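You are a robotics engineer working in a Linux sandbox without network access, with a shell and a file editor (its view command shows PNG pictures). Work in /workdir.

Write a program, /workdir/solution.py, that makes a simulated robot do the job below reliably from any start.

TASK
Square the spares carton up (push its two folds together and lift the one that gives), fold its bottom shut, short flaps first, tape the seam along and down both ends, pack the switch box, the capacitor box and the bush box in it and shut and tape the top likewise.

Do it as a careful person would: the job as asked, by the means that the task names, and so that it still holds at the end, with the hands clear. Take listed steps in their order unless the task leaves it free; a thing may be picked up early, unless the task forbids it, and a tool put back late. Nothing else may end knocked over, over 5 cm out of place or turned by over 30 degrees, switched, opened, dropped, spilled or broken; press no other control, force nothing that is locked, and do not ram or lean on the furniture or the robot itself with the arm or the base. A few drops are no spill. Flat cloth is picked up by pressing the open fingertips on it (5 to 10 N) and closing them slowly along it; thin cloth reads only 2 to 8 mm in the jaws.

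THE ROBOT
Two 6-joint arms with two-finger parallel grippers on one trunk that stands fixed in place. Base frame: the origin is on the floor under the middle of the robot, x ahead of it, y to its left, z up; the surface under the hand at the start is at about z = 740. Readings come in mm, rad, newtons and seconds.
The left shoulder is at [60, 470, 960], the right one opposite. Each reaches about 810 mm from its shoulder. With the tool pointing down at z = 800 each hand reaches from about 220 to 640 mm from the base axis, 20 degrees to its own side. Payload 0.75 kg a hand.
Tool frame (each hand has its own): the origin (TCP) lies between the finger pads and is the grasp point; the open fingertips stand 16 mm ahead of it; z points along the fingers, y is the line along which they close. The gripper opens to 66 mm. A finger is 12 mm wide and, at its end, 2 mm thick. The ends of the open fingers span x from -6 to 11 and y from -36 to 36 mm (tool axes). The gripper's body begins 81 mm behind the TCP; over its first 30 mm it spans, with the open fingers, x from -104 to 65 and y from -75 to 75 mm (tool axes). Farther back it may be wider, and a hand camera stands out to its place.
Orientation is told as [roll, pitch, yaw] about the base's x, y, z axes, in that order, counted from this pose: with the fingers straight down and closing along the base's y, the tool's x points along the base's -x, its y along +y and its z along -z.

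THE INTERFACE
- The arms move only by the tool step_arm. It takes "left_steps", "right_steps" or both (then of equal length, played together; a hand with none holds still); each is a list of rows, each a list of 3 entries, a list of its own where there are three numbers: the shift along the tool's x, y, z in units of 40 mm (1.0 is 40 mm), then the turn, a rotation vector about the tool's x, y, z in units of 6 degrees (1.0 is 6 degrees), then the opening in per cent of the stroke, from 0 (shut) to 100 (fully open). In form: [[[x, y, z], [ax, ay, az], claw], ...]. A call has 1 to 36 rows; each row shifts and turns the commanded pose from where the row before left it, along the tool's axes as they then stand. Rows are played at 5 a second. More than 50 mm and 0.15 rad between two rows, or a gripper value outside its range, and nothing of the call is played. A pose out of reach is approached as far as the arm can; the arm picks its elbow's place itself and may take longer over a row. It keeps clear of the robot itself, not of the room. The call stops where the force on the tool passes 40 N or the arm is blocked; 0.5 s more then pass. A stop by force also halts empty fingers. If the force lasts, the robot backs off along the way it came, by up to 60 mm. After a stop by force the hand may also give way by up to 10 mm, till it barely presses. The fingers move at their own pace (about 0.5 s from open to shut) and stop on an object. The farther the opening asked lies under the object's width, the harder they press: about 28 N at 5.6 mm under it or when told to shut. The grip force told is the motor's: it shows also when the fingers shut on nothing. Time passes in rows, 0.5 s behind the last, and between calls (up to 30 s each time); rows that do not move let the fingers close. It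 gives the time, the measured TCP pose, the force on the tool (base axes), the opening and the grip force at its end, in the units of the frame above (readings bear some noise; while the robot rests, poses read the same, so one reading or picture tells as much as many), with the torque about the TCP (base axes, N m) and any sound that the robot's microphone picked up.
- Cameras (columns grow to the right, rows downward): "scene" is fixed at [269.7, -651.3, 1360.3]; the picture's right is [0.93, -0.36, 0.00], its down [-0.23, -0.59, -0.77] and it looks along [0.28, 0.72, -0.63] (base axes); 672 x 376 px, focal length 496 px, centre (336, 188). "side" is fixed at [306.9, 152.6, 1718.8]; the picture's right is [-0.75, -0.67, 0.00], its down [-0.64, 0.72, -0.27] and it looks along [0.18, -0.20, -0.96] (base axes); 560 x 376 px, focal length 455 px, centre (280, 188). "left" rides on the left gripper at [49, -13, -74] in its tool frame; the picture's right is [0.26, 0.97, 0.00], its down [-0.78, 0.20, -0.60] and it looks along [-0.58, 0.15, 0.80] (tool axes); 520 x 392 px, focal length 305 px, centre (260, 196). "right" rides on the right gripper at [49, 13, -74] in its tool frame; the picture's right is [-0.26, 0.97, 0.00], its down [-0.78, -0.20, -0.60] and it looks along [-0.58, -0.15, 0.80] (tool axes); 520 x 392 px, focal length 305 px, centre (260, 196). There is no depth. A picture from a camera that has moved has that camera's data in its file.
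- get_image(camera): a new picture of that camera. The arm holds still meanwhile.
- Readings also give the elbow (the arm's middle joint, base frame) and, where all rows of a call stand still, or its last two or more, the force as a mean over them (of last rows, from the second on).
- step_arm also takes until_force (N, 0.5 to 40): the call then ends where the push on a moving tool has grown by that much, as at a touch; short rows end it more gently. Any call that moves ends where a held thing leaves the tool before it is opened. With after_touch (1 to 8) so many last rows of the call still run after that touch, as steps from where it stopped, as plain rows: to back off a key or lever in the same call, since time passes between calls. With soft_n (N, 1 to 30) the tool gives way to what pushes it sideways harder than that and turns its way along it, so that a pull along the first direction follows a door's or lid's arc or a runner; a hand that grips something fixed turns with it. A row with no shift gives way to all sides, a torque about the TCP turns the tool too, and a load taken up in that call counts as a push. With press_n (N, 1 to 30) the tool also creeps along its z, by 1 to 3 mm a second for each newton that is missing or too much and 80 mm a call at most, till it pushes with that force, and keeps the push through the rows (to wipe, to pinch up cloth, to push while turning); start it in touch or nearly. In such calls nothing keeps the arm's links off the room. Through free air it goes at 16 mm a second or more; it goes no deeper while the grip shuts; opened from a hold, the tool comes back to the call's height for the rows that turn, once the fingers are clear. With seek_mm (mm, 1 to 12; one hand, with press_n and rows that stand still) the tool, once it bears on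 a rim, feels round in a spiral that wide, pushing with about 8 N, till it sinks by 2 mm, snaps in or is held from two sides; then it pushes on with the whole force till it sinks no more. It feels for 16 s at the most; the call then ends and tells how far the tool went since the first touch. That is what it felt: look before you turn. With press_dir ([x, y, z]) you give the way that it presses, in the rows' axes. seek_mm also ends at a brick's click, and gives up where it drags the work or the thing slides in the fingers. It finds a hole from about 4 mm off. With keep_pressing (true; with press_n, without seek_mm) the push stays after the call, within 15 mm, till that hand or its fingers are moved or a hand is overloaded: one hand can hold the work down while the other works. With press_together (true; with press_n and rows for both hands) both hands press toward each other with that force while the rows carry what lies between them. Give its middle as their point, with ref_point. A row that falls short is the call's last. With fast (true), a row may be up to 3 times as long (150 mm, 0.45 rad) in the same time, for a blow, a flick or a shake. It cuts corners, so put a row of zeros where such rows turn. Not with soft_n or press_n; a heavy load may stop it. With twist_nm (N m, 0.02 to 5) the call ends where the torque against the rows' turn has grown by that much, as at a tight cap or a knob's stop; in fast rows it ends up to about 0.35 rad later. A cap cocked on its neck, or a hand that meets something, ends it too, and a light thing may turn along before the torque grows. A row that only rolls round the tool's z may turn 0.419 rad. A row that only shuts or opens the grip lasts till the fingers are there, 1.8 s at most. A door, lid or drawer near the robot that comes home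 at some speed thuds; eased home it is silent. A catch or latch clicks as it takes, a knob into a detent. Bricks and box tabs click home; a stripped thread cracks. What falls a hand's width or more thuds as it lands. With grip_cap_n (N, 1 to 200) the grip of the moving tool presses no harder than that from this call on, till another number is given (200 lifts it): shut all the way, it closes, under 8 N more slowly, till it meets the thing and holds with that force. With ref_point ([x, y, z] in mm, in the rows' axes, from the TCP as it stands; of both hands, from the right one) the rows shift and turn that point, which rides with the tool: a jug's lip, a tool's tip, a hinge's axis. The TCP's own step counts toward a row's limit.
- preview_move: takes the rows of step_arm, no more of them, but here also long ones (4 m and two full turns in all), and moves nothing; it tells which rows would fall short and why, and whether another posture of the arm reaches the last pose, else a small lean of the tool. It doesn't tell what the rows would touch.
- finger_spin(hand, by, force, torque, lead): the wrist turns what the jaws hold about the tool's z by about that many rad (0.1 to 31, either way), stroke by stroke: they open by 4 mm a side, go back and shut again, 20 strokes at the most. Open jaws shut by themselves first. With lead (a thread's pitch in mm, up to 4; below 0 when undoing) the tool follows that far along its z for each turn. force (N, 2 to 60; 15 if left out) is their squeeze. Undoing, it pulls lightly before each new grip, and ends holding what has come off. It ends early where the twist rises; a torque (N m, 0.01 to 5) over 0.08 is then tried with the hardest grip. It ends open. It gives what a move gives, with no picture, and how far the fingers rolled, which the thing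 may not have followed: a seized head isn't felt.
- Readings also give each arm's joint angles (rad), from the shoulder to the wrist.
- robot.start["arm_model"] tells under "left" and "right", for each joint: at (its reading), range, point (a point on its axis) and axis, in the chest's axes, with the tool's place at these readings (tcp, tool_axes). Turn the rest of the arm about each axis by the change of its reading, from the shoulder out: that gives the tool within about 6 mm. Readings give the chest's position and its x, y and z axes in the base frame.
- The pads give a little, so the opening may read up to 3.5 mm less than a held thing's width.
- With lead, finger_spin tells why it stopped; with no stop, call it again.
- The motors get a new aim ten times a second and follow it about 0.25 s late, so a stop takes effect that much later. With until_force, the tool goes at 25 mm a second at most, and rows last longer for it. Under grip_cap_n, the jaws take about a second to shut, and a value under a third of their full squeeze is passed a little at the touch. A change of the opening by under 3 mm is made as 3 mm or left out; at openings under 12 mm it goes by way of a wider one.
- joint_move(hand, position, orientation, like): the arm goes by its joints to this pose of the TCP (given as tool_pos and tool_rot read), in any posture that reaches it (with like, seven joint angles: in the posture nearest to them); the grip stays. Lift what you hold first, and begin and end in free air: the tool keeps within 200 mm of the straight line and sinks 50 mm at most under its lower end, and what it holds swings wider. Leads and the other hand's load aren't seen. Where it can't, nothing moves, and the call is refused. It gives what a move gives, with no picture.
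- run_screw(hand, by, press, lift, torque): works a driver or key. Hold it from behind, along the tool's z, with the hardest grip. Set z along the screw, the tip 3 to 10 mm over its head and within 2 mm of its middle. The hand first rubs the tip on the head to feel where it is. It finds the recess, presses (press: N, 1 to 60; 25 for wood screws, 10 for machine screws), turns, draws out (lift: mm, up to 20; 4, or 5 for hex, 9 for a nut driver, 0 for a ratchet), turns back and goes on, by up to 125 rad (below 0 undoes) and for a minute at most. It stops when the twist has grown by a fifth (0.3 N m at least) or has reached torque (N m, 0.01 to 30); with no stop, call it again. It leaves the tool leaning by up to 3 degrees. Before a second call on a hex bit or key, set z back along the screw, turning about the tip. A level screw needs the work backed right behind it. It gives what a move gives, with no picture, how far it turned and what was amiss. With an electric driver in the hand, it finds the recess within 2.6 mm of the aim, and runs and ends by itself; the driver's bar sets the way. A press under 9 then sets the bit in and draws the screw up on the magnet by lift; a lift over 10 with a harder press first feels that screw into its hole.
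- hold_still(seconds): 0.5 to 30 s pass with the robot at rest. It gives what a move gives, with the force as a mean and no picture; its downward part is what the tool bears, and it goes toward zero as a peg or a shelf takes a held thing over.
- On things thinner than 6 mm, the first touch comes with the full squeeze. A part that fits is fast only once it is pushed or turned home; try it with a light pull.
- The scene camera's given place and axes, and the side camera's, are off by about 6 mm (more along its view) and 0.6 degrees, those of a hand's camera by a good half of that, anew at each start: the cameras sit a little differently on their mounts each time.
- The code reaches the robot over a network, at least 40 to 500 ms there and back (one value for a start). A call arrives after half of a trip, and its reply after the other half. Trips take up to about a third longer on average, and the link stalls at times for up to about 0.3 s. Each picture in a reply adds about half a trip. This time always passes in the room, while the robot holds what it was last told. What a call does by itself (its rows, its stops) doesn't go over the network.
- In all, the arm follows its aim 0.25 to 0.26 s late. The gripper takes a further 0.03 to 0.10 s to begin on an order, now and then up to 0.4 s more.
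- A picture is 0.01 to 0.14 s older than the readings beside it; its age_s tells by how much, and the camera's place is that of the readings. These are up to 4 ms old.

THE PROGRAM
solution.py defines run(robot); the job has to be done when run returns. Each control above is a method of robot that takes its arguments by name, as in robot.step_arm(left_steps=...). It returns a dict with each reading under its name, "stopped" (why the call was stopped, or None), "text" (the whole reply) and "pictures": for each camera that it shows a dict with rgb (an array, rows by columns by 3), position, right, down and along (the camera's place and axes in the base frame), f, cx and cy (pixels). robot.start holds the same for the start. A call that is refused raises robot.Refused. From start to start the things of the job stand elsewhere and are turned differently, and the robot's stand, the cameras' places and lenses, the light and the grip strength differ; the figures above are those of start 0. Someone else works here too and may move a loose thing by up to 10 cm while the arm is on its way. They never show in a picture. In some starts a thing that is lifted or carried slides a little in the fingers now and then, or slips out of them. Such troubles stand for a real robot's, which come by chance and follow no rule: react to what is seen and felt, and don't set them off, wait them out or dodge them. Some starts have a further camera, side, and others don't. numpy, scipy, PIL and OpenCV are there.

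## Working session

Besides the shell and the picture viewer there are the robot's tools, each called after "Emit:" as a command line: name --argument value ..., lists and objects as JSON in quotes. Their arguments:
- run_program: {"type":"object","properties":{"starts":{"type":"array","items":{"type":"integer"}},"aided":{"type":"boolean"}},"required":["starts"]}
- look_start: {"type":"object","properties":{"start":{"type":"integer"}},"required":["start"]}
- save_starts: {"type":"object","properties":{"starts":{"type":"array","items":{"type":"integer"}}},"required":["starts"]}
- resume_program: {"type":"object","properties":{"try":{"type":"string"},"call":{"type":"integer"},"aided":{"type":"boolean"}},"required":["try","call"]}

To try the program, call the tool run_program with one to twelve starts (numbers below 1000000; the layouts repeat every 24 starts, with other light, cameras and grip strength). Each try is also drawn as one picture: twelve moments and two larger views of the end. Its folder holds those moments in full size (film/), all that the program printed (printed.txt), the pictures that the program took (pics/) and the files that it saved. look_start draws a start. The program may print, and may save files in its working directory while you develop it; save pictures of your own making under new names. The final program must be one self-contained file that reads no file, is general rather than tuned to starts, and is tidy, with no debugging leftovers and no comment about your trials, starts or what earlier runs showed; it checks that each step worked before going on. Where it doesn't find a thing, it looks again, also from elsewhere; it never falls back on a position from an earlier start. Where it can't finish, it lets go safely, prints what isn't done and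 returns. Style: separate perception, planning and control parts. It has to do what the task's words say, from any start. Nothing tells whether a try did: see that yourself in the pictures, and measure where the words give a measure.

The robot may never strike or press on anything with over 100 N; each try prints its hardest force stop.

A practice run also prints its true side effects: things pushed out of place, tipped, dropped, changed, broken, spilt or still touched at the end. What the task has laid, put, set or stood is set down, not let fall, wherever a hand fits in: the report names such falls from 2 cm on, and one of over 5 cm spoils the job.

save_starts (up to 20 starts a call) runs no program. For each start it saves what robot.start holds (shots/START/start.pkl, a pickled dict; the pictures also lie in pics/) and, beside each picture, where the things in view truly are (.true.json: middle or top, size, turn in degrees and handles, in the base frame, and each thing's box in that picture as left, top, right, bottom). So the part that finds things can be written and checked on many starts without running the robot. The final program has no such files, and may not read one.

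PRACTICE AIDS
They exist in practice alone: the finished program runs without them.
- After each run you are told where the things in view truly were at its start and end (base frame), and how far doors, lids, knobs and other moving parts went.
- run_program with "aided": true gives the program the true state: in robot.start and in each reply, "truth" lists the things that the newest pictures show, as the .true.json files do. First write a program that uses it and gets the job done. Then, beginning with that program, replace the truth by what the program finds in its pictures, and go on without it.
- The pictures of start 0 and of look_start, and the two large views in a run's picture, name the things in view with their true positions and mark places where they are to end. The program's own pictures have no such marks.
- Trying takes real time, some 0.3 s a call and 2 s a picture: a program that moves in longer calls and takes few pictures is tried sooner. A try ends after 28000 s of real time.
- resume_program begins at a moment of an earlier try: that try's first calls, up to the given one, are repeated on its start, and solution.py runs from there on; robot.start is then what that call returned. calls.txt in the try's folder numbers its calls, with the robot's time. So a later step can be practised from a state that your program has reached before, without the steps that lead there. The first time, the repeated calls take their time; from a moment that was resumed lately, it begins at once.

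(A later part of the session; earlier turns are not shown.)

```bash
cd /workdir; cat src/p1_base.py src/p2_control.py
```

```text
from collections import Counter, namedtuple
from contextlib import suppress
from functools import cached_property, partial

import cv2
import numpy as np
from scipy import ndimage
from scipy.optimize import least_squares
from scipy.spatial.transform import Rotation

# ---------------------------------------------------------------------------
# Geometry. Millimetres, degrees (joints in radians) and newtons; base frame.
# ---------------------------------------------------------------------------

X, Y, Z = np.eye(3)
SIDES = (("left", 1), ("right", -1))


class Trouble(Exception):
    """A step cannot be carried through."""


class Mishap(Trouble):
    """An attempt was cut short; another one may work."""


class Slip(Mishap):
    """The robot felt a held thing go."""


class OutOfReach(Mishap):
    """The robot could not take a pose on the way."""


def vec(*values):
    return np.array(values, float)


def unit(v):
    return v / np.linalg.norm(v)


def sin(degrees):
    return np.sin(np.radians(degrees))


def cos(degrees):
    return np.cos(np.radians(degrees))


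def tan(degrees):
    return np.tan(np.radians(degrees))


def bearing(v):
    return np.degrees(np.arctan2(v[1], v[0]))


def wrap(degrees, period=360):
    return (degrees + period / 2) % period - period / 2


def from_rotvec(v):
    return Rotation.from_rotvec(v).as_matrix()


def rotvec(R):
    return Rotation.from_matrix(R).as_rotvec()


def turn(axis, degrees):
    return from_rotvec(unit(axis) * np.radians(degrees))


def angle_between(R1, R2):
    return np.degrees(np.linalg.norm(rotvec(R1.T @ R2)))


def axes(z, x=None, y=None):
    """Axes (as columns) with the given z, and x or y as near as can be to the given one."""
    z = unit(z)
    x = np.cross(y, z) if x is None else x - z * (z @ x)
    return np.column_stack([unit(x), np.cross(z, unit(x)), z])


# ---------------------------------------------------------------------------
# Control: arm model and motion of the two hands.
# ---------------------------------------------------------------------------

Goal = namedtuple("Goal", "p R gap push", defaults=(None, np.zeros(3)))
Goal.__doc__ = "A TCP pose, the opening in mm (None keeps it) and the force the hand exerts there."

FINGERTIP = vec(0, 0, 16)
FULL_GAP = 66.0
CAMERA_PLACE, CAMERA_AIM = vec(49, -13, -74), vec(-0.44, 0.10, 0.89)
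WAY_SHARES = np.linspace(0, 1, 21)

Block = namedtuple("Block", "centre axes half")
Load = namedtuple("Load", "balls weight centre contact", defaults=((), 0, np.zeros(3), np.zeros(3)))
Load.__doc__ = "What a hand carries, in its axes: balls that cover it, its weight, and where it meets the work."


def at_tip(p, R, gap=None, push=np.zeros(3)):
    return Goal(p - R @ FINGERTIP, R, gap, push)


def leaning(side, lean):
    """Fingers down and side by side along x, the hand leaning to its own side with its camera outward."""
    return axes(vec(0, -side * sin(lean), -cos(lean)), x=side * Y)


def block_between(low, high):
    return Block((vec(*low) + high) / 2, np.eye(3), (vec(*high) - low) / 2)


def distance_to(block, points):
    outside = np.abs((points - block.centre) @ block.axes) - block.half
    return np.linalg.norm(np.maximum(outside, 0), axis=-1) + np.minimum(outside.max(axis=-1), 0)


class Arm:
    """Kinematics of one arm, and how far its soft joints give."""

    LIMITS = np.array([[-3.054, 3.054], [-1.815, 1.222], [0.035, 3.107],
                       [-3.054, 3.054], [-1.833, 2.199], [-3.054, 3.054]])
    UPPER, FORE, HAND = vec(59.55, 0, 300), 300.0, 199.7
    STIFFNESS = vec(85, 254, 259, 51, 330, 50)
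    FRICTION = vec(4.0, 10.5, 7.0, 3.0, 2.0, 4.0) / 1000
    SAG = vec(0, 2.7, -1.0, 0, 2.0, 0) / 1000

    def __init__(self, side):
        self.shoulder = vec(60, 470 * side, 960)
        self.sense = -side
        self.offsets = np.zeros(6)

    def chain(self, q):
        """TCP position, tool axes, and a point and the direction of each joint's axis."""
        def about_z(a):
            c, s = np.cos(a), self.sense * np.sin(a)
            return np.array([[c, -s, 0], [s, c, 0], [0, 0, 1]])

        def about_y(a):
            c, s = np.cos(a), np.sin(a)
            return np.array([[c, 0, s], [0, 1, 0], [-s, 0, c]])

        base = about_z(q[0])
        fore = base @ about_y(q[1] + q[2])
        rolled = fore @ about_z(q[3])
        tool = rolled @ about_y(q[4]) @ about_z(q[5])
        elbow = self.shoulder + base @ about_y(q[1]) @ self.UPPER
        wrist = elbow + self.FORE * fore[:, 2]
        points = np.array([self.shoulder, self.shoulder, elbow, wrist, wrist, wrist])
        directions = np.array([self.sense * Z, base[:, 1], base[:, 1], self.sense * fore[:, 2],
                               rolled[:, 1], self.sense * tool[:, 2]])
        return wrist + self.HAND * tool[:, 2], tool, points, directions

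    def pose(self, q):
        return self.chain(q)[:2]

    def postures(self, p, R):
        """Both wrist postures for a pose."""
        w = p - self.HAND * R[:, 2] - self.shoulder
        upper, offset = np.linalg.norm(self.UPPER), np.arctan2(self.UPPER[0], self.UPPER[2])
        bend = np.arccos(np.clip((w @ w - upper ** 2 - self.FORE ** 2) / (2 * upper * self.FORE), -1, 1))
        lift = (np.arctan2(np.hypot(w[0], w[1]), w[2]) - offset
                - np.arctan2(self.FORE * np.sin(bend), upper + self.FORE * np.cos(bend)))
        q = vec(self.sense * np.arctan2(w[1], w[0]), lift, bend + offset, 0, 0, 0)
        M = self.pose(q)[1].T @ R
        return [np.r_[q[:3], self.sense * np.arctan2(k * M[1, 2], k * M[0, 2]),
                      k * np.arccos(np.clip(M[2, 2], -1, 1)),
                      self.sense * np.arctan2(k * M[2, 1], -k * M[2, 0])] for k in (1, -1)]

    def follow(self, start, p, R):
        """Joint angles near `start` for a pose; damped, so a straight wrist is passed smoothly."""
        q, damping = start, 100.0
        for _ in range(4):
            at, tool, points, directions = self.chain(q)
            J = np.vstack([np.cross(directions, at - points).T, 100 * directions.T])
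            error = np.r_[p - at, 100 * rotvec(R @ tool.T)]
            step = np.linalg.solve(J.T @ J + damping * np.eye(6), J.T @ error - damping * (q - start))
            low, high = self.LIMITS.T + self.offsets
            q = np.clip(q + step * min(1, 0.4 / (np.abs(step).max() + 1e-9)), low + 0.03, high - 0.03)
            q[2] = max(q[2], 0.4)
        return q

    def wrist_way(self, start, end):
        """Even steps of the joints; where the wrist has to pass straight, its two rolls pause meanwhile."""
        even = start + (end - start) * WAY_SHARES[:, None]
        if start[4] * end[4] < 0:
            share = np.round(20 * np.clip(start[4] / (start[4] - end[4]), 0.3, 0.7)) / 20
            rolls = np.interp(WAY_SHARES, (0, share - 0.1, share + 0.1, 1), (0, share, share, 1))
            even[:, 3:] = start[3:] + (end - start)[3:] * rolls[:, None]
            even[:, 4] = np.interp(WAY_SHARES, (0, share - 0.1, share + 0.1, 1),
                                   (start[4], 0.33 * np.sign(start[4]), 0.33 * np.sign(end[4]), end[4]))
        return even

    def way(self, start, end, bulge):
        """Joint angles from start to end, with the TCP going straight or along a bow."""
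        first, last = self.pose(start)[0], self.pose(end)[0]
        way = []
        for k, even in zip(WAY_SHARES, self.wrist_way(start, end)):
            q, aim = even.copy(), first + (last - first) * k + bulge * (4 * k * (1 - k)) ** 0.7
            for _ in range(4):
                at, _, points, directions = self.chain(q)
                J = np.cross(directions, at - points)[:3].T
                step = np.linalg.solve(J.T @ J + 900 * np.eye(3), J.T @ (aim - at) - 900 * (q - even)[:3])
                q[:3] = np.clip(q[:3] + np.clip(step, -0.4, 0.4), (-3, -1.75, 0.45), (3, 1.12, 2.98))
            way.append(q)
        return np.array(way)

    def room(self, q):
        """Distance in radians from the joint limits, the stretched elbow and the straight wrist."""
        low, high = self.LIMITS.T + self.offsets
        return min((q - low).min(), (high - q).min(), q[2] - 0.35, abs(q[4]) - 0.12)

    def as_read(self, q):
        """The pose that the robot takes these true joint angles for."""
        return self.pose(q - self.offsets)

    def give(self, q, forces=()):
        """By how much the joints yield to gravity and to forces that the hand exerts at points in its axes."""
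        p, tool, points, directions = self.chain(q)
        torque = np.zeros(6)
        for force, point in forces:
            torque -= np.cross(directions, p + tool @ point - points) @ force
        for weight, where, joints in ((3.87, p - 100 * tool[:, 2], 6), (2.7, points[3], 3), (7.5, points[2], 2)):
            torque[:joints] -= weight * np.cross(directions, where - points)[:joints, 2]
        return torque / 1000 / self.STIFFNESS + self.SAG


class Hand:
    """What one hand was last told, and where it truly is by its last reading."""

    def __init__(self, name, side, reading):
        self.name, self.side, self.arm = name, side, Arm(side)
        self.read(reading)
        self.q, self.push, self.drag = self.joints, np.zeros(3), np.zeros(6)
        self.gap, self.load, self.adrift = FULL_GAP, Load(), False
        self.aim = (self.arm.pose(self.q - self.give(self.q, self.push))[0], np.diag([-1.0, 1, -1]))

    def read(self, reading):
        def value(key):
            return np.array(reading[f"{self.name}_{key}"], float)

        self.read_joints = value("joint angles")[[0, 1, 3, 4, 5, 6]]
        self.joints = self.read_joints + self.arm.offsets
        self.p, self.R = self.arm.pose(self.joints)
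        self.force, self.opening = value("contact_force"), float(value("opening"))

    def calibrate(self, offsets):
        self.q = self.q + offsets - self.arm.offsets
        self.arm.offsets = offsets

    def give(self, q, push):
        return self.arm.give(q, [(push, self.load.contact), (self.load.weight * Z, self.load.centre)])

    def halt(self):
        """After a stop the robot takes its pose of that moment, which isn't told, as its command."""
        self.q, self.push, self.drag = self.joints, -self.force - self.load.weight * Z, np.zeros(6)
        self.aim, self.adrift = self.arm.as_read(self.q - self.give(self.q, self.push)), True

    def settle(self):
        """At rest in free air, a wide miss is the error of the assumed command. Tells if the hand is in place."""
        p, R = self.arm.pose(self.q)
        there = np.linalg.norm(self.p - p) < 14 and np.abs(self.joints - self.q).max() < 0.3
        if self.adrift or not there:
            self.aim, self.adrift = (self.aim[0] + self.p - p, self.R @ R.T @ self.aim[1]), False
            self.q = self.joints
        return there

    def posture(self, goals):
        """The joint angles at the first goal that leave the most room along all of them, with that room."""
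        def rated(start):
            q, room = start, min(self.arm.room(start), 0.2)
            for a, b in zip(goals, goals[1:]):
                count = int(rows_between(a, b, 40, 8)) + 1
                for i in range(1, count + 1):
                    goal = blend(a, b, i / count)
                    q = self.arm.follow(q, goal.p, goal.R)
                    room = min(room, self.arm.room(q) - 0.02 * angle_between(self.arm.pose(q)[1], goal.R))
            return room - 0.004 * np.abs(start - self.q).sum() - 0.02 * (start[4] * self.q[4] < 0), start

        return max(map(rated, self.arm.postures(*goals[0][:2])), key=lambda option: option[0])

    @property
    def goal(self):
        return Goal(*self.arm.pose(self.q), self.gap, self.push)

    @property
    def tip(self):
        return self.p + self.R @ FINGERTIP

    def balls(self, q):
        """Centres and radii of balls that cover the arm, the hand and what it carries."""
        p, R, points, _ = self.arm.chain(q)
        fingers = [(0, s * (self.gap / 2 + 0.6 * r), z, r) for s in (1, -1) for z, r in ((8, 8), (-20, 14), (-55, 22))]
        body = [(0, y, -96, 26) for y in (-55, -18, 18, 55)] + [
            (-85, 0, -111, 38), (-40, 0, -130, 26), (50, -13 * self.side, -82, 22),
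            (0, 0, -130, 45), (0, 0, -175, 38), (0, 0, -215, 38)]
        local = np.array(fingers + body + list(self.load.balls))
        links = np.vstack([np.linspace(points[3], points[2], 6), np.linspace(points[2], points[1], 5)[1:3]])
        return np.vstack([p + local[:, :3] @ R.T, links]), np.r_[local[:, 3], np.full(8, 36)]

    def row(self, q, gap, push):
        """The row that brings the arm to q, leading it by its sag and friction."""
        self.drag = np.clip(self.drag + (q - self.q) / 0.006, -1, 1)
        p, R = self.arm.as_read(q - self.give(q, push) + self.drag * self.arm.FRICTION)
        shift, spin = self.aim[1].T @ (p - self.aim[0]), rotvec(self.aim[1].T @ R)
        shift *= min(1, 49 / (np.linalg.norm(shift) + 1e-9))
        spin *= min(1, 0.148 / (np.linalg.norm(spin) + 1e-9))
        self.aim = (self.aim[0] + self.aim[1] @ shift, self.aim[1] @ from_rotvec(spin))
        self.q, self.gap, self.push = q, gap, push
        return [(shift / 40).tolist(), (np.degrees(spin) / 6).tolist(), float(np.clip(100 * gap / FULL_GAP, 0, 100))]


def blend(a, b, k):
    return Goal(a.p + (b.p - a.p) * k, a.R @ from_rotvec(rotvec(a.R.T @ b.R) * k),
                a.gap if b.gap is None else b.gap, a.push + (b.push - a.push) * k)


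def rows_between(a, b, step, spin):
    return max(np.linalg.norm(b.p - a.p) / step, angle_between(a.R, b.R) / spin,
               np.linalg.norm(b.push - a.push) / 5, 1)


def as_paths(paths):
    """Lists of goals of one length, by hand; a shorter one waits at its end."""
    paths = {name: goals if isinstance(goals, list) else [goals] for name, goals in paths.items()}
    length = max(len(goals) for goals in paths.values())
    return {name: goals + goals[-1:] * (length - len(goals)) for name, goals in paths.items()}


class Control:
    """Moves the hands along paths of goals and takes pictures."""

    def __init__(self, robot):
        self.robot, self.obstacles = robot, list
        self.hands = {name: Hand(name, side, robot.start) for name, side in SIDES}
        self.left, self.right = self.hands["left"], self.hands["right"]
        self.cameras = list(robot.start["pictures"])

    def call(self, control, **arguments):
        reply = getattr(self.robot, control)(**arguments)
        if "left_tool_pos" in reply:
            for hand in self.hands.values():
                hand.read(reply)
        return reply

    def picture(self, camera):
        return self.call("get_image", camera=camera)["pictures"][camera]

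    def lift(self, height, step=15):
        self.move({name: Goal(hand.goal.p + height * Z, hand.goal.R) for name, hand in self.hands.items()}, step)

    def wait(self, seconds):
        self.call("hold_still", seconds=seconds)

    def move(self, paths, step=25, spin=6, rest=1, **options):
        """Straight lines through the goals, at most `step` mm and `spin` degrees a row."""
        paths = as_paths(paths)
        last = {name: self.hands[name].goal for name in paths}
        plan = {name: [(self.hands[name].q,)] for name in paths}
        for goals in zip(*paths.values()):
            count = int(np.ceil(max(rows_between(last[name], goal, step, spin)
                                    for name, goal in zip(paths, goals)) - 0.01))
            for name, goal in zip(paths, goals):
                for i in range(1, count + 1):
                    g = blend(last[name], goal, i / count)
                    plan[name].append((self.hands[name].arm.follow(plan[name][-1][0], g.p, g.R), g.gap, g.push))
                last[name] = g
        self.play({name: states[1:] for name, states in plan.items()}, rest, **options)

    def swing(self, paths, step=40, spin=7.5, rest=1):
        """Through free air to the first goal of each path, in the posture that suits the whole path."""
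        paths = as_paths(paths)
        ends = {name: self.hands[name].posture(goals)[1] for name, goals in paths.items()}
        for _ in range(4):
            ways = self.clearest(ends)
            marks, spent = self.timing(ways, step, spin)
            plan = {}
            for name, way in ways.items():
                gap = self.hands[name].gap if paths[name][0].gap is None else paths[name][0].gap
                states = np.transpose([np.interp(marks, spent, joint) for joint in way.T])
                plan[name] = [(q, gap, np.zeros(3)) for q in states]
            try:
                self.play(plan, rest)
            except OutOfReach:
                step, spin = 0.6 * step, 0.6 * spin
                continue
            if all([self.hands[name].settle() for name in plan]):
                return
        raise Mishap("an arm does not get to its place")

    def timing(self, ways, step, spin):
        """Where the rows fall on the ways, and the ways' points, both counted in rows' worth of motion."""
        effort = np.zeros(len(WAY_SHARES) - 1)
        for name, way in ways.items():
            poses = [Goal(*self.hands[name].arm.pose(q)) for q in way]
            effort = np.max([effort, np.abs(np.diff(way, axis=0)).max(axis=1) / 0.2,
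                             [np.linalg.norm(b.p - a.p) / step for a, b in zip(poses, poses[1:])],
                             [angle_between(a.R, b.R) / spin for a, b in zip(poses, poses[1:])]], axis=0)
        spent = np.r_[0, np.cumsum(effort + 1e-6)]
        return np.linspace(0, spent[-1], int(np.ceil(spent[-1])) + 1)[1:], spent

    def clearest(self, ends):
        """Of several bows to the given joint angles, those that keep best clear of things and of each other."""
        def want(clearance, margin):
            ramp = np.minimum(clearance[0] + 120 * WAY_SHARES, clearance[-1] + 120 * WAY_SHARES[::-1])
            return (np.maximum(np.minimum(ramp, margin) - clearance, 0) ** 2).sum()

        def option(hand, bulge):
            way = hand.arm.way(hand.q, ends[hand.name], bulge) if hand.name in ends else [hand.q] * len(WAY_SHARES)
            balls = [hand.balls(q) for q in way]
            centres, radii = np.array([b[0] for b in balls]), balls[0][1]
            cost = sum(want((distance_to(block, centres) - radii).min(axis=1), 25) for block in self.obstacles())
            return cost + 0.2 * np.linalg.norm(bulge), way, centres, radii

        def joint_cost(pair):
            (cost_a, _, a, radii_a), (cost_b, _, b, radii_b) = pair
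            apart = np.linalg.norm(a[:, :, None] - b[:, None], axis=3) - radii_a[:, None] - radii_b
            return cost_a + cost_b + want(apart.min(axis=(1, 2)), 30)

        options = {name: [] for name in self.hands}
        for bulges in ([(0, 0, 0)], [(0, 0, 60), (0, 0, 120), (0, 70, 50)],
                       [(-70, 0, 100), (0, 0, 180), (-50, 90, 130), (0, 150, 60), (70, 0, 100), (-50, -70, 130)]):
            for name, hand in self.hands.items():
                if name in ends or not options[name]:
                    options[name] += [option(hand, vec(x, hand.side * y, z)) for x, y, z in bulges]
            best = min(((a, b) for a in options["left"] for b in options["right"]), key=joint_cost)
            if joint_cost(best) < 60:
                break
        return {name: chosen[1] for name, chosen in zip(self.hands, best) if name in ends}

    def play(self, plan, rest, **options):
        """Sends joint states as rows."""
        plan = {name: states + states[-1:] * rest for name, states in plan.items()}
        for first in range(0, len(next(iter(plan.values()))), 36):
            steps = {name + "_steps": [self.hands[name].row(*state) for state in states[first:first + 36]]
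                     for name, states in plan.items()}
            reply = self.call("step_arm", **steps, **options)
            if reply["stopped"] or "out of reach" in reply["text"]:
                for name in plan:
                    self.hands[name].halt()
                if not reply["stopped"]:
                    raise OutOfReach("a pose is out of reach")
                raise (Slip if "left the tool" in reply["stopped"] else Mishap)(reply["stopped"])
```

```bash
cd /workdir; cat src/p7_eyes.py src/p7b_scene.py src/p8_plans.py
```

```text
class Eyes:
    """Takes pictures from suitable places and keeps the calibration."""

    SURVEY = [(0.60, 0.71, 0.85, 0.70, 1.77, 0.62), (0.26, 0.34, 2.01, 1.62, 0.77, 1.71),
              (0.26, -0.04, 2.34, 1.09, 1.19, -0.36), (1.49, 0.11, 2.09, -0.96, 1.25, -0.25),
              (1.33, 0.10, 2.39, -2.22, 0.59, -1.78), (0.64, 0.72, 0.79, -0.06, 1.46, -2.56),
              (0.60, 0.74, 0.97, 0.12, 1.49, -1.69)]

    def __init__(self, control, pictures):
        self.control, self.calibration = control, None
        self.fixed = {name: vec(*picture["position"]) for name, picture in pictures.items() if name not in control.hands}

    def view(self, camera):
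        view = View(camera, self.control.picture(camera), self.control.hands.get(camera))
        return view.correct(self.calibration.errors(camera)) if self.calibration else view

    def views(self, hands=("left", "right")):
        return [self.view(camera) for camera in (*self.fixed, *hands)]

    def viewpoint(self, hand, target, choice=0, toward=np.zeros(3)):
        """A pose from which the hand sees the target, rather from `toward`, and hides little from the fixed cameras."""
        spots = target + [(x, y, 0) for x in (-90, 0, 90) for y in (-130, 0, 130)]
        options = []
        for bearing in (0, 30, 55, -25, -45):
            for lean, distance in ((0, 330), (15, 380), (28, 430)):
                R = turn(Z, hand.side * bearing) @ leaning(hand.side, lean)
                p = target - R @ (CAMERA_PLACE * (1, hand.side, 1) + distance * CAMERA_AIM * (1, hand.side, 1))
                q = hand.arm.postures(p, R)[0]
                centres, radii = hand.balls(q)
                if hand.arm.room(q) < 0.1 or min((distance_to(block, centres) - radii).min()
                                                 for block in self.control.obstacles()) < 20:
                    continue
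                cost = 0.001 * abs(bearing - 20) + 0.004 * lean + 5 * toward @ R @ CAMERA_AIM
                for name, place in self.fixed.items():
                    rays = (spots - place) / np.linalg.norm(spots - place, axis=1)[:, None]
                    apart = np.linalg.norm(np.cross(rays[:, None], centres - place), axis=2) - radii
                    cost += (1 if name == "scene" else 0.4) * (apart.min(axis=1) < 15).mean()
                options.append((cost, Goal(p, R, FULL_GAP)))
        if not options:
            raise Trouble("there is no place to look from")
        options.sort(key=lambda option: option[0])
        return options[min(choice, len(options) - 1)][1]

    def look_at(self, target, choice=0, toward=np.zeros(3)):
        """With both hands; the left one is rather on the side of `toward`, the right one opposite."""
        self.control.swing({name: self.viewpoint(hand, target, choice, hand.side * toward)
                            for name, hand in self.control.hands.items()})
        return self.views()

    def look_down(self, targets):
        """Each of these hands from above at its own target."""
        self.control.swing({name: self.viewpoint(self.control.hands[name], target, 0, Z)
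                            for name, target in targets.items()})
        return self.views(targets)

    def survey(self):
        """Calibrates arms and cameras on the table top. Gives the pictures that show its middle and its sides."""
        views = []
        for joints in self.SURVEY:
            self.control.swing({name: Goal(*hand.arm.pose(vec(*joints)), FULL_GAP)
                                for name, hand in self.control.hands.items()}, rest=3)
            views += [self.view(name) for name in self.control.hands]
        sides = self.look_down({"left": vec(450, 270, TABLE), "right": vec(450, -350, TABLE)})
        middle = self.look_at(vec(430, -40, TABLE))
        calibration = Calibration(views + sides[-2:] + middle)
        calibration.solve(any_level, (20, 8, 3, 1.5, 1, 0.7))
        if calibration.solve(FlatCarton.find(views + middle).level, (1.5, 1, 0.7, 0.7)) > 1.5:
            raise Trouble("the pictures do not agree with each other")
        self.calibration = calibration
        for name, hand in self.control.hands.items():
            hand.calibrate(calibration.errors(name)[6:])
        return middle, [view.correct(calibration.errors(view.camera)) for view in sides]
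class Scene:
    """What is known of the things on the table, and the looks that keep it known."""

    ROOM = [block_between((245, -900, 700), (1000, 900, TABLE)), block_between((-400, -900, 700), (160, 900, 835)),
            block_between((615, -250, 700), (1000, 200, 1005))]
    SEARCH_PLACES = (vec(450, 270, TABLE), vec(400, 120, TABLE), vec(480, 400, TABLE))

    def __init__(self, control, eyes):
        self.control, self.eyes = control, eyes
        self.flat = self.carton = self.gun = self.held = None
        self.outcomes, self.boxes, self.packed, self.taped = [], {}, [], False

    def obstacles(self):
        things = list(self.boxes.values()) + ([self.gun] if self.gun and not self.held else [])
        return self.ROOM + [thing.block() for thing in things] + (self.carton.blocks() if self.carton else [])

    def survey(self):
        middle, sides = self.eyes.survey()
        self.flat = FlatCarton.find(middle)
        if self.flat.likeness < 0.68:
            self.look()
        self.gun = self.search("the tape gun", Gun.find, "right", sides, vec(450, -350, TABLE), 300)
        for kind in BOXES:
            self.boxes[kind] = self.search("the " + kind.name, partial(Box.find, kind), "left", sides,
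                                           vec(450, 250, TABLE + 4), 300)

    def search(self, name, find, hand, views, around, reach):
        """Finds a thing in these views, or else looks for it from other places."""
        thing = find(views, around, reach)
        for place in (around, *(place * (1, self.control.hands[hand].side, 1) for place in self.SEARCH_PLACES)):
            if thing.likeness < 0.14:
                thing = find(self.eyes.look_down({hand: place}), place, 300)
        if thing.likeness < 0.14:
            raise Trouble(name + " is not to be found")
        return thing

    def expect(self, *cartons):
        """The carton is about to become one of these, unless it stays as it is."""
        self.outcomes = [*cartons, self.carton] if self.carton else list(cartons)

    def done(self):
        self.carton = self.outcomes[0]

    def look(self):
        """Finds the carton afresh, and sees whether a shut end is taped all along."""
        guesses = self.outcomes or ([self.carton] if self.carton else [])
        target = guesses[0].centre if guesses else self.flat.middle
        toward = guesses[0].u if guesses and guesses[0].sealed else np.zeros(3)
        for choice in (0, 3, 7):
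            views = self.eyes.look_at(target, choice, toward)
            if self.flat and (flat := FlatCarton.find(views)).likeness > 0.68:
                self.flat, self.carton, self.outcomes = flat, None, []
                return
            if guesses and (carton := Carton.find(views, guesses)).likeness > 0.14:
                self.flat, self.carton, self.outcomes = None, carton, []
                if carton.shear < 22:
                    self.flat, self.carton = FlatCarton(*carton.centre[:2], carton.yaw), None
                self.taped = carton.sealed and (self.taped or not carton.bare_spots(views))
                return
        raise Trouble("the carton is not to be seen as it should be")

    def confirm_flat(self):
        seen = FlatCarton.find(self.eyes.views())
        if seen.likeness > 0.6 and np.linalg.norm(seen.middle - self.flat.middle) + 3 * abs(seen.yaw - self.flat.yaw) > 9:
            raise Mishap("the carton was moved")

    def confirm_carton(self):
        views, carton = self.eyes.views(), self.carton
        if likeness(carton, views) < 0.18:
            seen = Carton.find(views, [carton], flaps=False)
            if seen.offset(carton.x, carton.y, carton.yaw) > 9 and merit(seen, views) > merit(carton, views) + 12:
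                raise Mishap("the carton was moved")

    def confirm_gun(self):
        before, place = self.gun, self.control.right.p
        self.gun = self.search("the tape gun", Gun.find, "right", self.eyes.views(["right"]), before.at(Gun.ROLL), 140)
        if np.linalg.norm(self.gun.at(Gun.GRIP) - before.at(Gun.GRIP)) + np.linalg.norm(self.control.right.p - place) > 15:
            raise Mishap("the tape gun was moved")

    def confirm_box(self, kind):
        before, place = self.boxes[kind], self.control.left.p
        self.boxes[kind] = box = self.search("the " + kind.name, partial(Box.find, kind), "left",
                                             self.eyes.views(["left"]), before.top - kind.size[2] * Z, 120)
        if np.linalg.norm(box.top - before.top) + np.linalg.norm(self.control.left.p - place) > 12:
            raise Mishap(f"the {kind.name} was moved")

    def confirm_packed(self, kind):
        box = Box.find(kind, self.eyes.views(["left"]), self.carton.place + 6 * Z, 110)
        if box.likeness < 0.1 or not self.carton.holds(box):
            raise Mishap(f"the {kind.name} is not in the carton")
        del self.boxes[kind]
        self.packed.append(box)

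    def hold(self, held):
        self.held, self.control.right.load = held, held.load() if held else Load()

    def measure_grip(self):
        """Sees how the gun sits in the hand."""
        hand = self.control.right
        gun = self.held.moved(hand.p, hand.R).pried(np.zeros(3))
        gun = gun.fitted(self.eyes.views(), (8, 3, 6, 4, 6, 5), (10, 7, 5, 3, 2, 1.5))
        if gun.likeness < 0.14:
            raise Mishap("the tape gun has shifted in the hand")
        self.hold(gun.pried(np.zeros(3), -1).within(hand.p, hand.R))
# ---------------------------------------------------------------------------
# Planning: the goals of the hands for each piece of work.
# ---------------------------------------------------------------------------

FLAT_PLACE, OPENING_PLACE = vec(400, -32, TABLE), vec(453, -90, TABLE)
FOLDING_POSE, TAPING_POSE, TIPPING_POSE = (365, -15, 13), (386, -108, 55), (415, -25, 0)
LYING_PLACE = vec(460, -25, TABLE)


def both(goal_of_side):
    return {name: goal_of_side(side) for name, side in SIDES}


def path(*steps):
    return {name: [step[name] for step in steps] for name in steps[0]}


def edgewise(side, lean):
    """Fingers down and one behind the other along y, the hand leaning to its own side."""
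    return axes(vec(0, -side * sin(lean), -cos(lean)), x=-X)


def attitude(carton, lean_u, lean_v, camera):
    """Fingers down, the hand leaning toward u and v, with its camera at that angle from u toward v."""
    return axes(-Z - carton.u * tan(lean_u) - carton.v * tan(lean_v),
                x=carton.u * cos(camera) + carton.v * sin(camera))


def on_flat(flat, share, height, force=0):
    """Both hands on the flat carton, that share of the way to its working place."""
    A, middle = turn(Z, flat.yaw * (1 - share)), flat.middle + (FLAT_PLACE - flat.middle) * share
    return both(lambda side: at_tip(middle + A @ vec(0, side * 125, height), A @ leaning(side, 4),
                                    FULL_GAP, -force * Z))


def at_folds(left, right, force, leans, down=3):
    """The fingertips at the two folds, pushing them together; the left ones also bear on the table."""
    push = force * unit(left - right)
    return {"left": at_tip(left, leaning(1, leans[0]), FULL_GAP, -push * (1, 1, 0) - down * Z),
            "right": at_tip(right, leaning(-1, leans[1]), 44, push)}


def over_corner(carton, shear, forward=0, down=0, off=0, up=0):
    """The open right jaws astride the lying carton's upper right corner, as it is at that shear."""
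    lean = np.interp(shear, (60, 100, 120), (20, 9, 0))
    corner = carton.place - (110 + 150 * cos(shear)) * carton.u + (6 + 150 * sin(shear)) * Z
    middle = corner + (67 - off - 34 * cos(lean)) * carton.u + (3 + up - 34 * sin(lean)) * Z
    return at_tip(middle, turn(Z, carton.yaw) @ edgewise(-1, lean), FULL_GAP, forward * carton.u - down * Z)


def at_left_fold(carton, off=0, up=0, force=0, lean=50):
    """The shut left fingers as a stop for the lying carton's lower left corner."""
    return at_tip(carton.place + (113 + off) * carton.u + (3 + up) * Z, turn(Z, carton.yaw) @ edgewise(1, lean),
                  0, -force * (Z + carton.u))


def by_short_flaps(centre, yaw, tip, gap, back=0, force=0):
    """Both hands at the short flaps of a carton that is tipped up from lying by that angle."""
    A = turn(Z, yaw) @ turn(Y, tip)
    R = axes(A @ vec(cos(12), 0, -sin(12)), y=A[:, 1])
    return both(lambda side: Goal(centre + A @ vec(-90, side * Carton.HALF_LONG, 30) - back * R[:, 2], R,
                                  gap, force * Z))


def by_end_walls(centre, yaw, tip, force=0, off=0):
    """The fingertips square on the end walls of a carton that is tipped over from standing by that angle."""
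    A = turn(Z, yaw) @ turn(Y, tip)
    spot, u = centre + A @ vec(-45, 0, 14), A[:, 1]
    return both(lambda side: at_tip(spot + side * u * (113 + off), axes(-side * u, x=A @ turn(Y, -65) @ -Z), 26,
                                    -side * u * force + 0.6 * Z * (force > 0)))


def at_end_edges(carton, force=0, off=0, up=0):
    """The open jaws astride the standing carton's two end edges, the outer pads pressing on them."""
    def goal(side):
        R, out = turn(Z, carton.yaw) @ edgewise(side, 27), side * carton.u
        pad = carton.top + (113 + off) * out + (up - 3) * Z
        return at_tip(pad + 15 * R[:, 2] + 33 * (Z * sin(27) - out * cos(27)), R, FULL_GAP, -force * out)

    return both(goal)


def on_flap(carton, long, side, angle, radius, along, force, off, R):
    """Shut fingers at a flap: a force above 0 folds it in, one below 0 out."""
    out, hinge_axis = (side * carton.v, carton.u) if long else (side * carton.u, carton.v)
    hinge = carton.top + (out * Carton.HALF_SHORT if long else out * Carton.HALF_LONG - Carton.SHORT_DROP * Z)
    inward = -out * cos(angle) - Z * sin(angle)
    spot = hinge + radius * (Z * cos(angle) - out * sin(angle)) + along * hinge_axis - off * inward
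    return at_tip(spot, R, 0, force * inward)


def spreading(carton, long):
    """From above the open end, down between two facing flaps and out over the walls."""
    leans, along = ({1: 32, -1: -30}, 12) if long else ({1: 20, -1: -15}, 0)
    return [both(lambda side: on_flap(carton, long, side, angle, radius, side * along, force, -3,
                                      attitude(carton, leans[side], 0, 90 + 90 * side)))
            for angle, radius, force in ((14, 110, 0), (22, 58, 0), (0, 56, -1), (-30, 56, -3),
                                         (-60, 56, -5), (-96, 56, -7))]


def behind_flap(start):
    """Angle, radius and force on the way from above to the back of a flap that stands at this angle."""
    return [(0.5 * start - 13, 125, 0), (start - 14, 94, 0), (start - 19, 69, 0), (start / 2 - 8, 60, 1)]


def folding_shorts(carton):
    """Both short flaps in, and as far past shut as they go, so that they spring back to nearly shut."""
    def goal(side, angle, radius, force):
        R = axes(-Z - side * carton.u * tan(15) + carton.v * tan(20), x=-side * carton.u * cos(50) - carton.v * sin(50))
        return on_flap(carton, False, side, angle, radius, 28, force, 4, R)

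    stations = behind_flap(min(*carton.flaps[:2], 0)) + [
        (0, 54, 3), (30, 52, 5), (60, 52, 6), (90, 52, 6), (105, 52, 6), (120, 52, 7), (135, 52, 8), (138, 52, 9)]
    return [both(lambda side: goal(side, *station)) for station in stations]


def folding_longs(carton):
    """Both long flaps in, over the edges of the short ones, and down."""
    def goal(side, out, angle, radius, force):
        R = attitude(carton, 40, out - 6, 180) if side > 0 else attitude(carton, -30, -out, 0)
        return on_flap(carton, True, side, angle, radius, side * np.clip(angle - 45, 0, 30) * 0.6, force, 2, R)

    start = min(*carton.flaps[2:], 0)
    stations = behind_flap(start) + [(0, 62, 3), (14, 62, 6), (24, 62, 8), (32, 62, 9), (40, 62, 9),
                                     (48, 62, 7), (60, 60, 7), (75, 56, 7), (92, 50, 9)]
    return [both(lambda side: goal(side, -start * np.interp(i, (2, 4), (0.3, 0)), *station))
            for i, station in enumerate(stations)]


def on_long_flaps(carton, along, height, force=0):
    """The open left hand across the seam, a finger on each long flap."""
    return at_tip(carton.top + along * carton.u + height * Z, attitude(carton, 35, 0, 0), FULL_GAP, -force * Z)


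def beside_seam(carton, out, height, force=0):
    """Both left fingertips on the far flap, out of the tape gun's way."""
    return at_tip(carton.top + 22 * carton.u + (54 + out) * carton.v + height * Z, attitude(carton, 28, 40, -122), 40,
                  force * (0.15 * carton.v + 0.1 * carton.u - Z))


def gun_in_hand(slope):
    """The gun in the axes of a hand that grips its handle with the fingers at that slope to it."""
    return Gun(np.zeros(3), np.eye(3)).within(Gun.GRIP, axes(vec(cos(slope), 0, -sin(slope)), y=-Y))


def holding(held, gun, gap=0, push=np.zeros(3)):
    """The hand's goal that brings the held gun to the given place."""
    R = gun.frame @ held.frame.T
    return Goal(gun.origin - R @ held.origin, R, gap, push)


def over_handle(gun, roll, up, pitch, gap, back=0):
    """The hand above its grip on the lying gun, rolled about the handle and pitched toward the roller's end."""
    p, R = holding(gun_in_hand(56), gun)[:2]
    R = turn(gun.frame[:, 0], roll) @ turn(gun.frame[:, 1], -pitch) @ R
    return Goal(p + (up + 0.25 * abs(roll)) * Z - back * gun.frame[:, 0], R, gap)


def handle_roll(hand, gun):
    """The least roll about the handle that leaves the wrist room while the gun is taken or laid down."""
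    def merit(roll):
        goals = [over_handle(gun, roll, up, pitch, 0, back) for up, pitch, back in ((0, 0, 0), (45, 14, 25), (95, 26, 30))]
        return min(hand.posture(goals)[0], 0.12) - 0.002 * abs(roll)

    return max((0, -5, 5, -10, 10), key=merit)


def rolling(carton, held, along, height, lean, forward=0, up=0):
    """The roller on the seam's line, with the handle leaning ahead by that angle."""
    x, y = -carton.u * sin(lean) - Z * cos(lean), -carton.u * cos(lean) + Z * sin(lean)
    gun = Gun(carton.top + along * carton.u + height * Z, np.column_stack([x, y, np.cross(x, y)]))
    push = forward * carton.u + up * Z
    return holding(held, gun.pried(push, -1), 0, push)


def above_box(box, height, gap):
    R = axes(-Z, x=turn(Z, wrap(box.yaw + 115, 180) - 115) @ X)
    return Goal(box.top + (height - 3) * Z, R, gap)


def in_carton(carton, kind, height, gap=None):
    """The left hand with a box at its place in the carton, leaning away from the end wall."""
    along, roll = ((0, 4), (56, -10), (-54, 14))[BOXES.index(kind)]
    p = carton.place + along * carton.u - 14 * carton.v + (6 + kind.size[2] + height) * Z
    return Goal(p + carton.u * roll * max(height - 30, 0) / 70, axes(-Z - carton.u * tan(roll), x=-carton.v), gap)
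```

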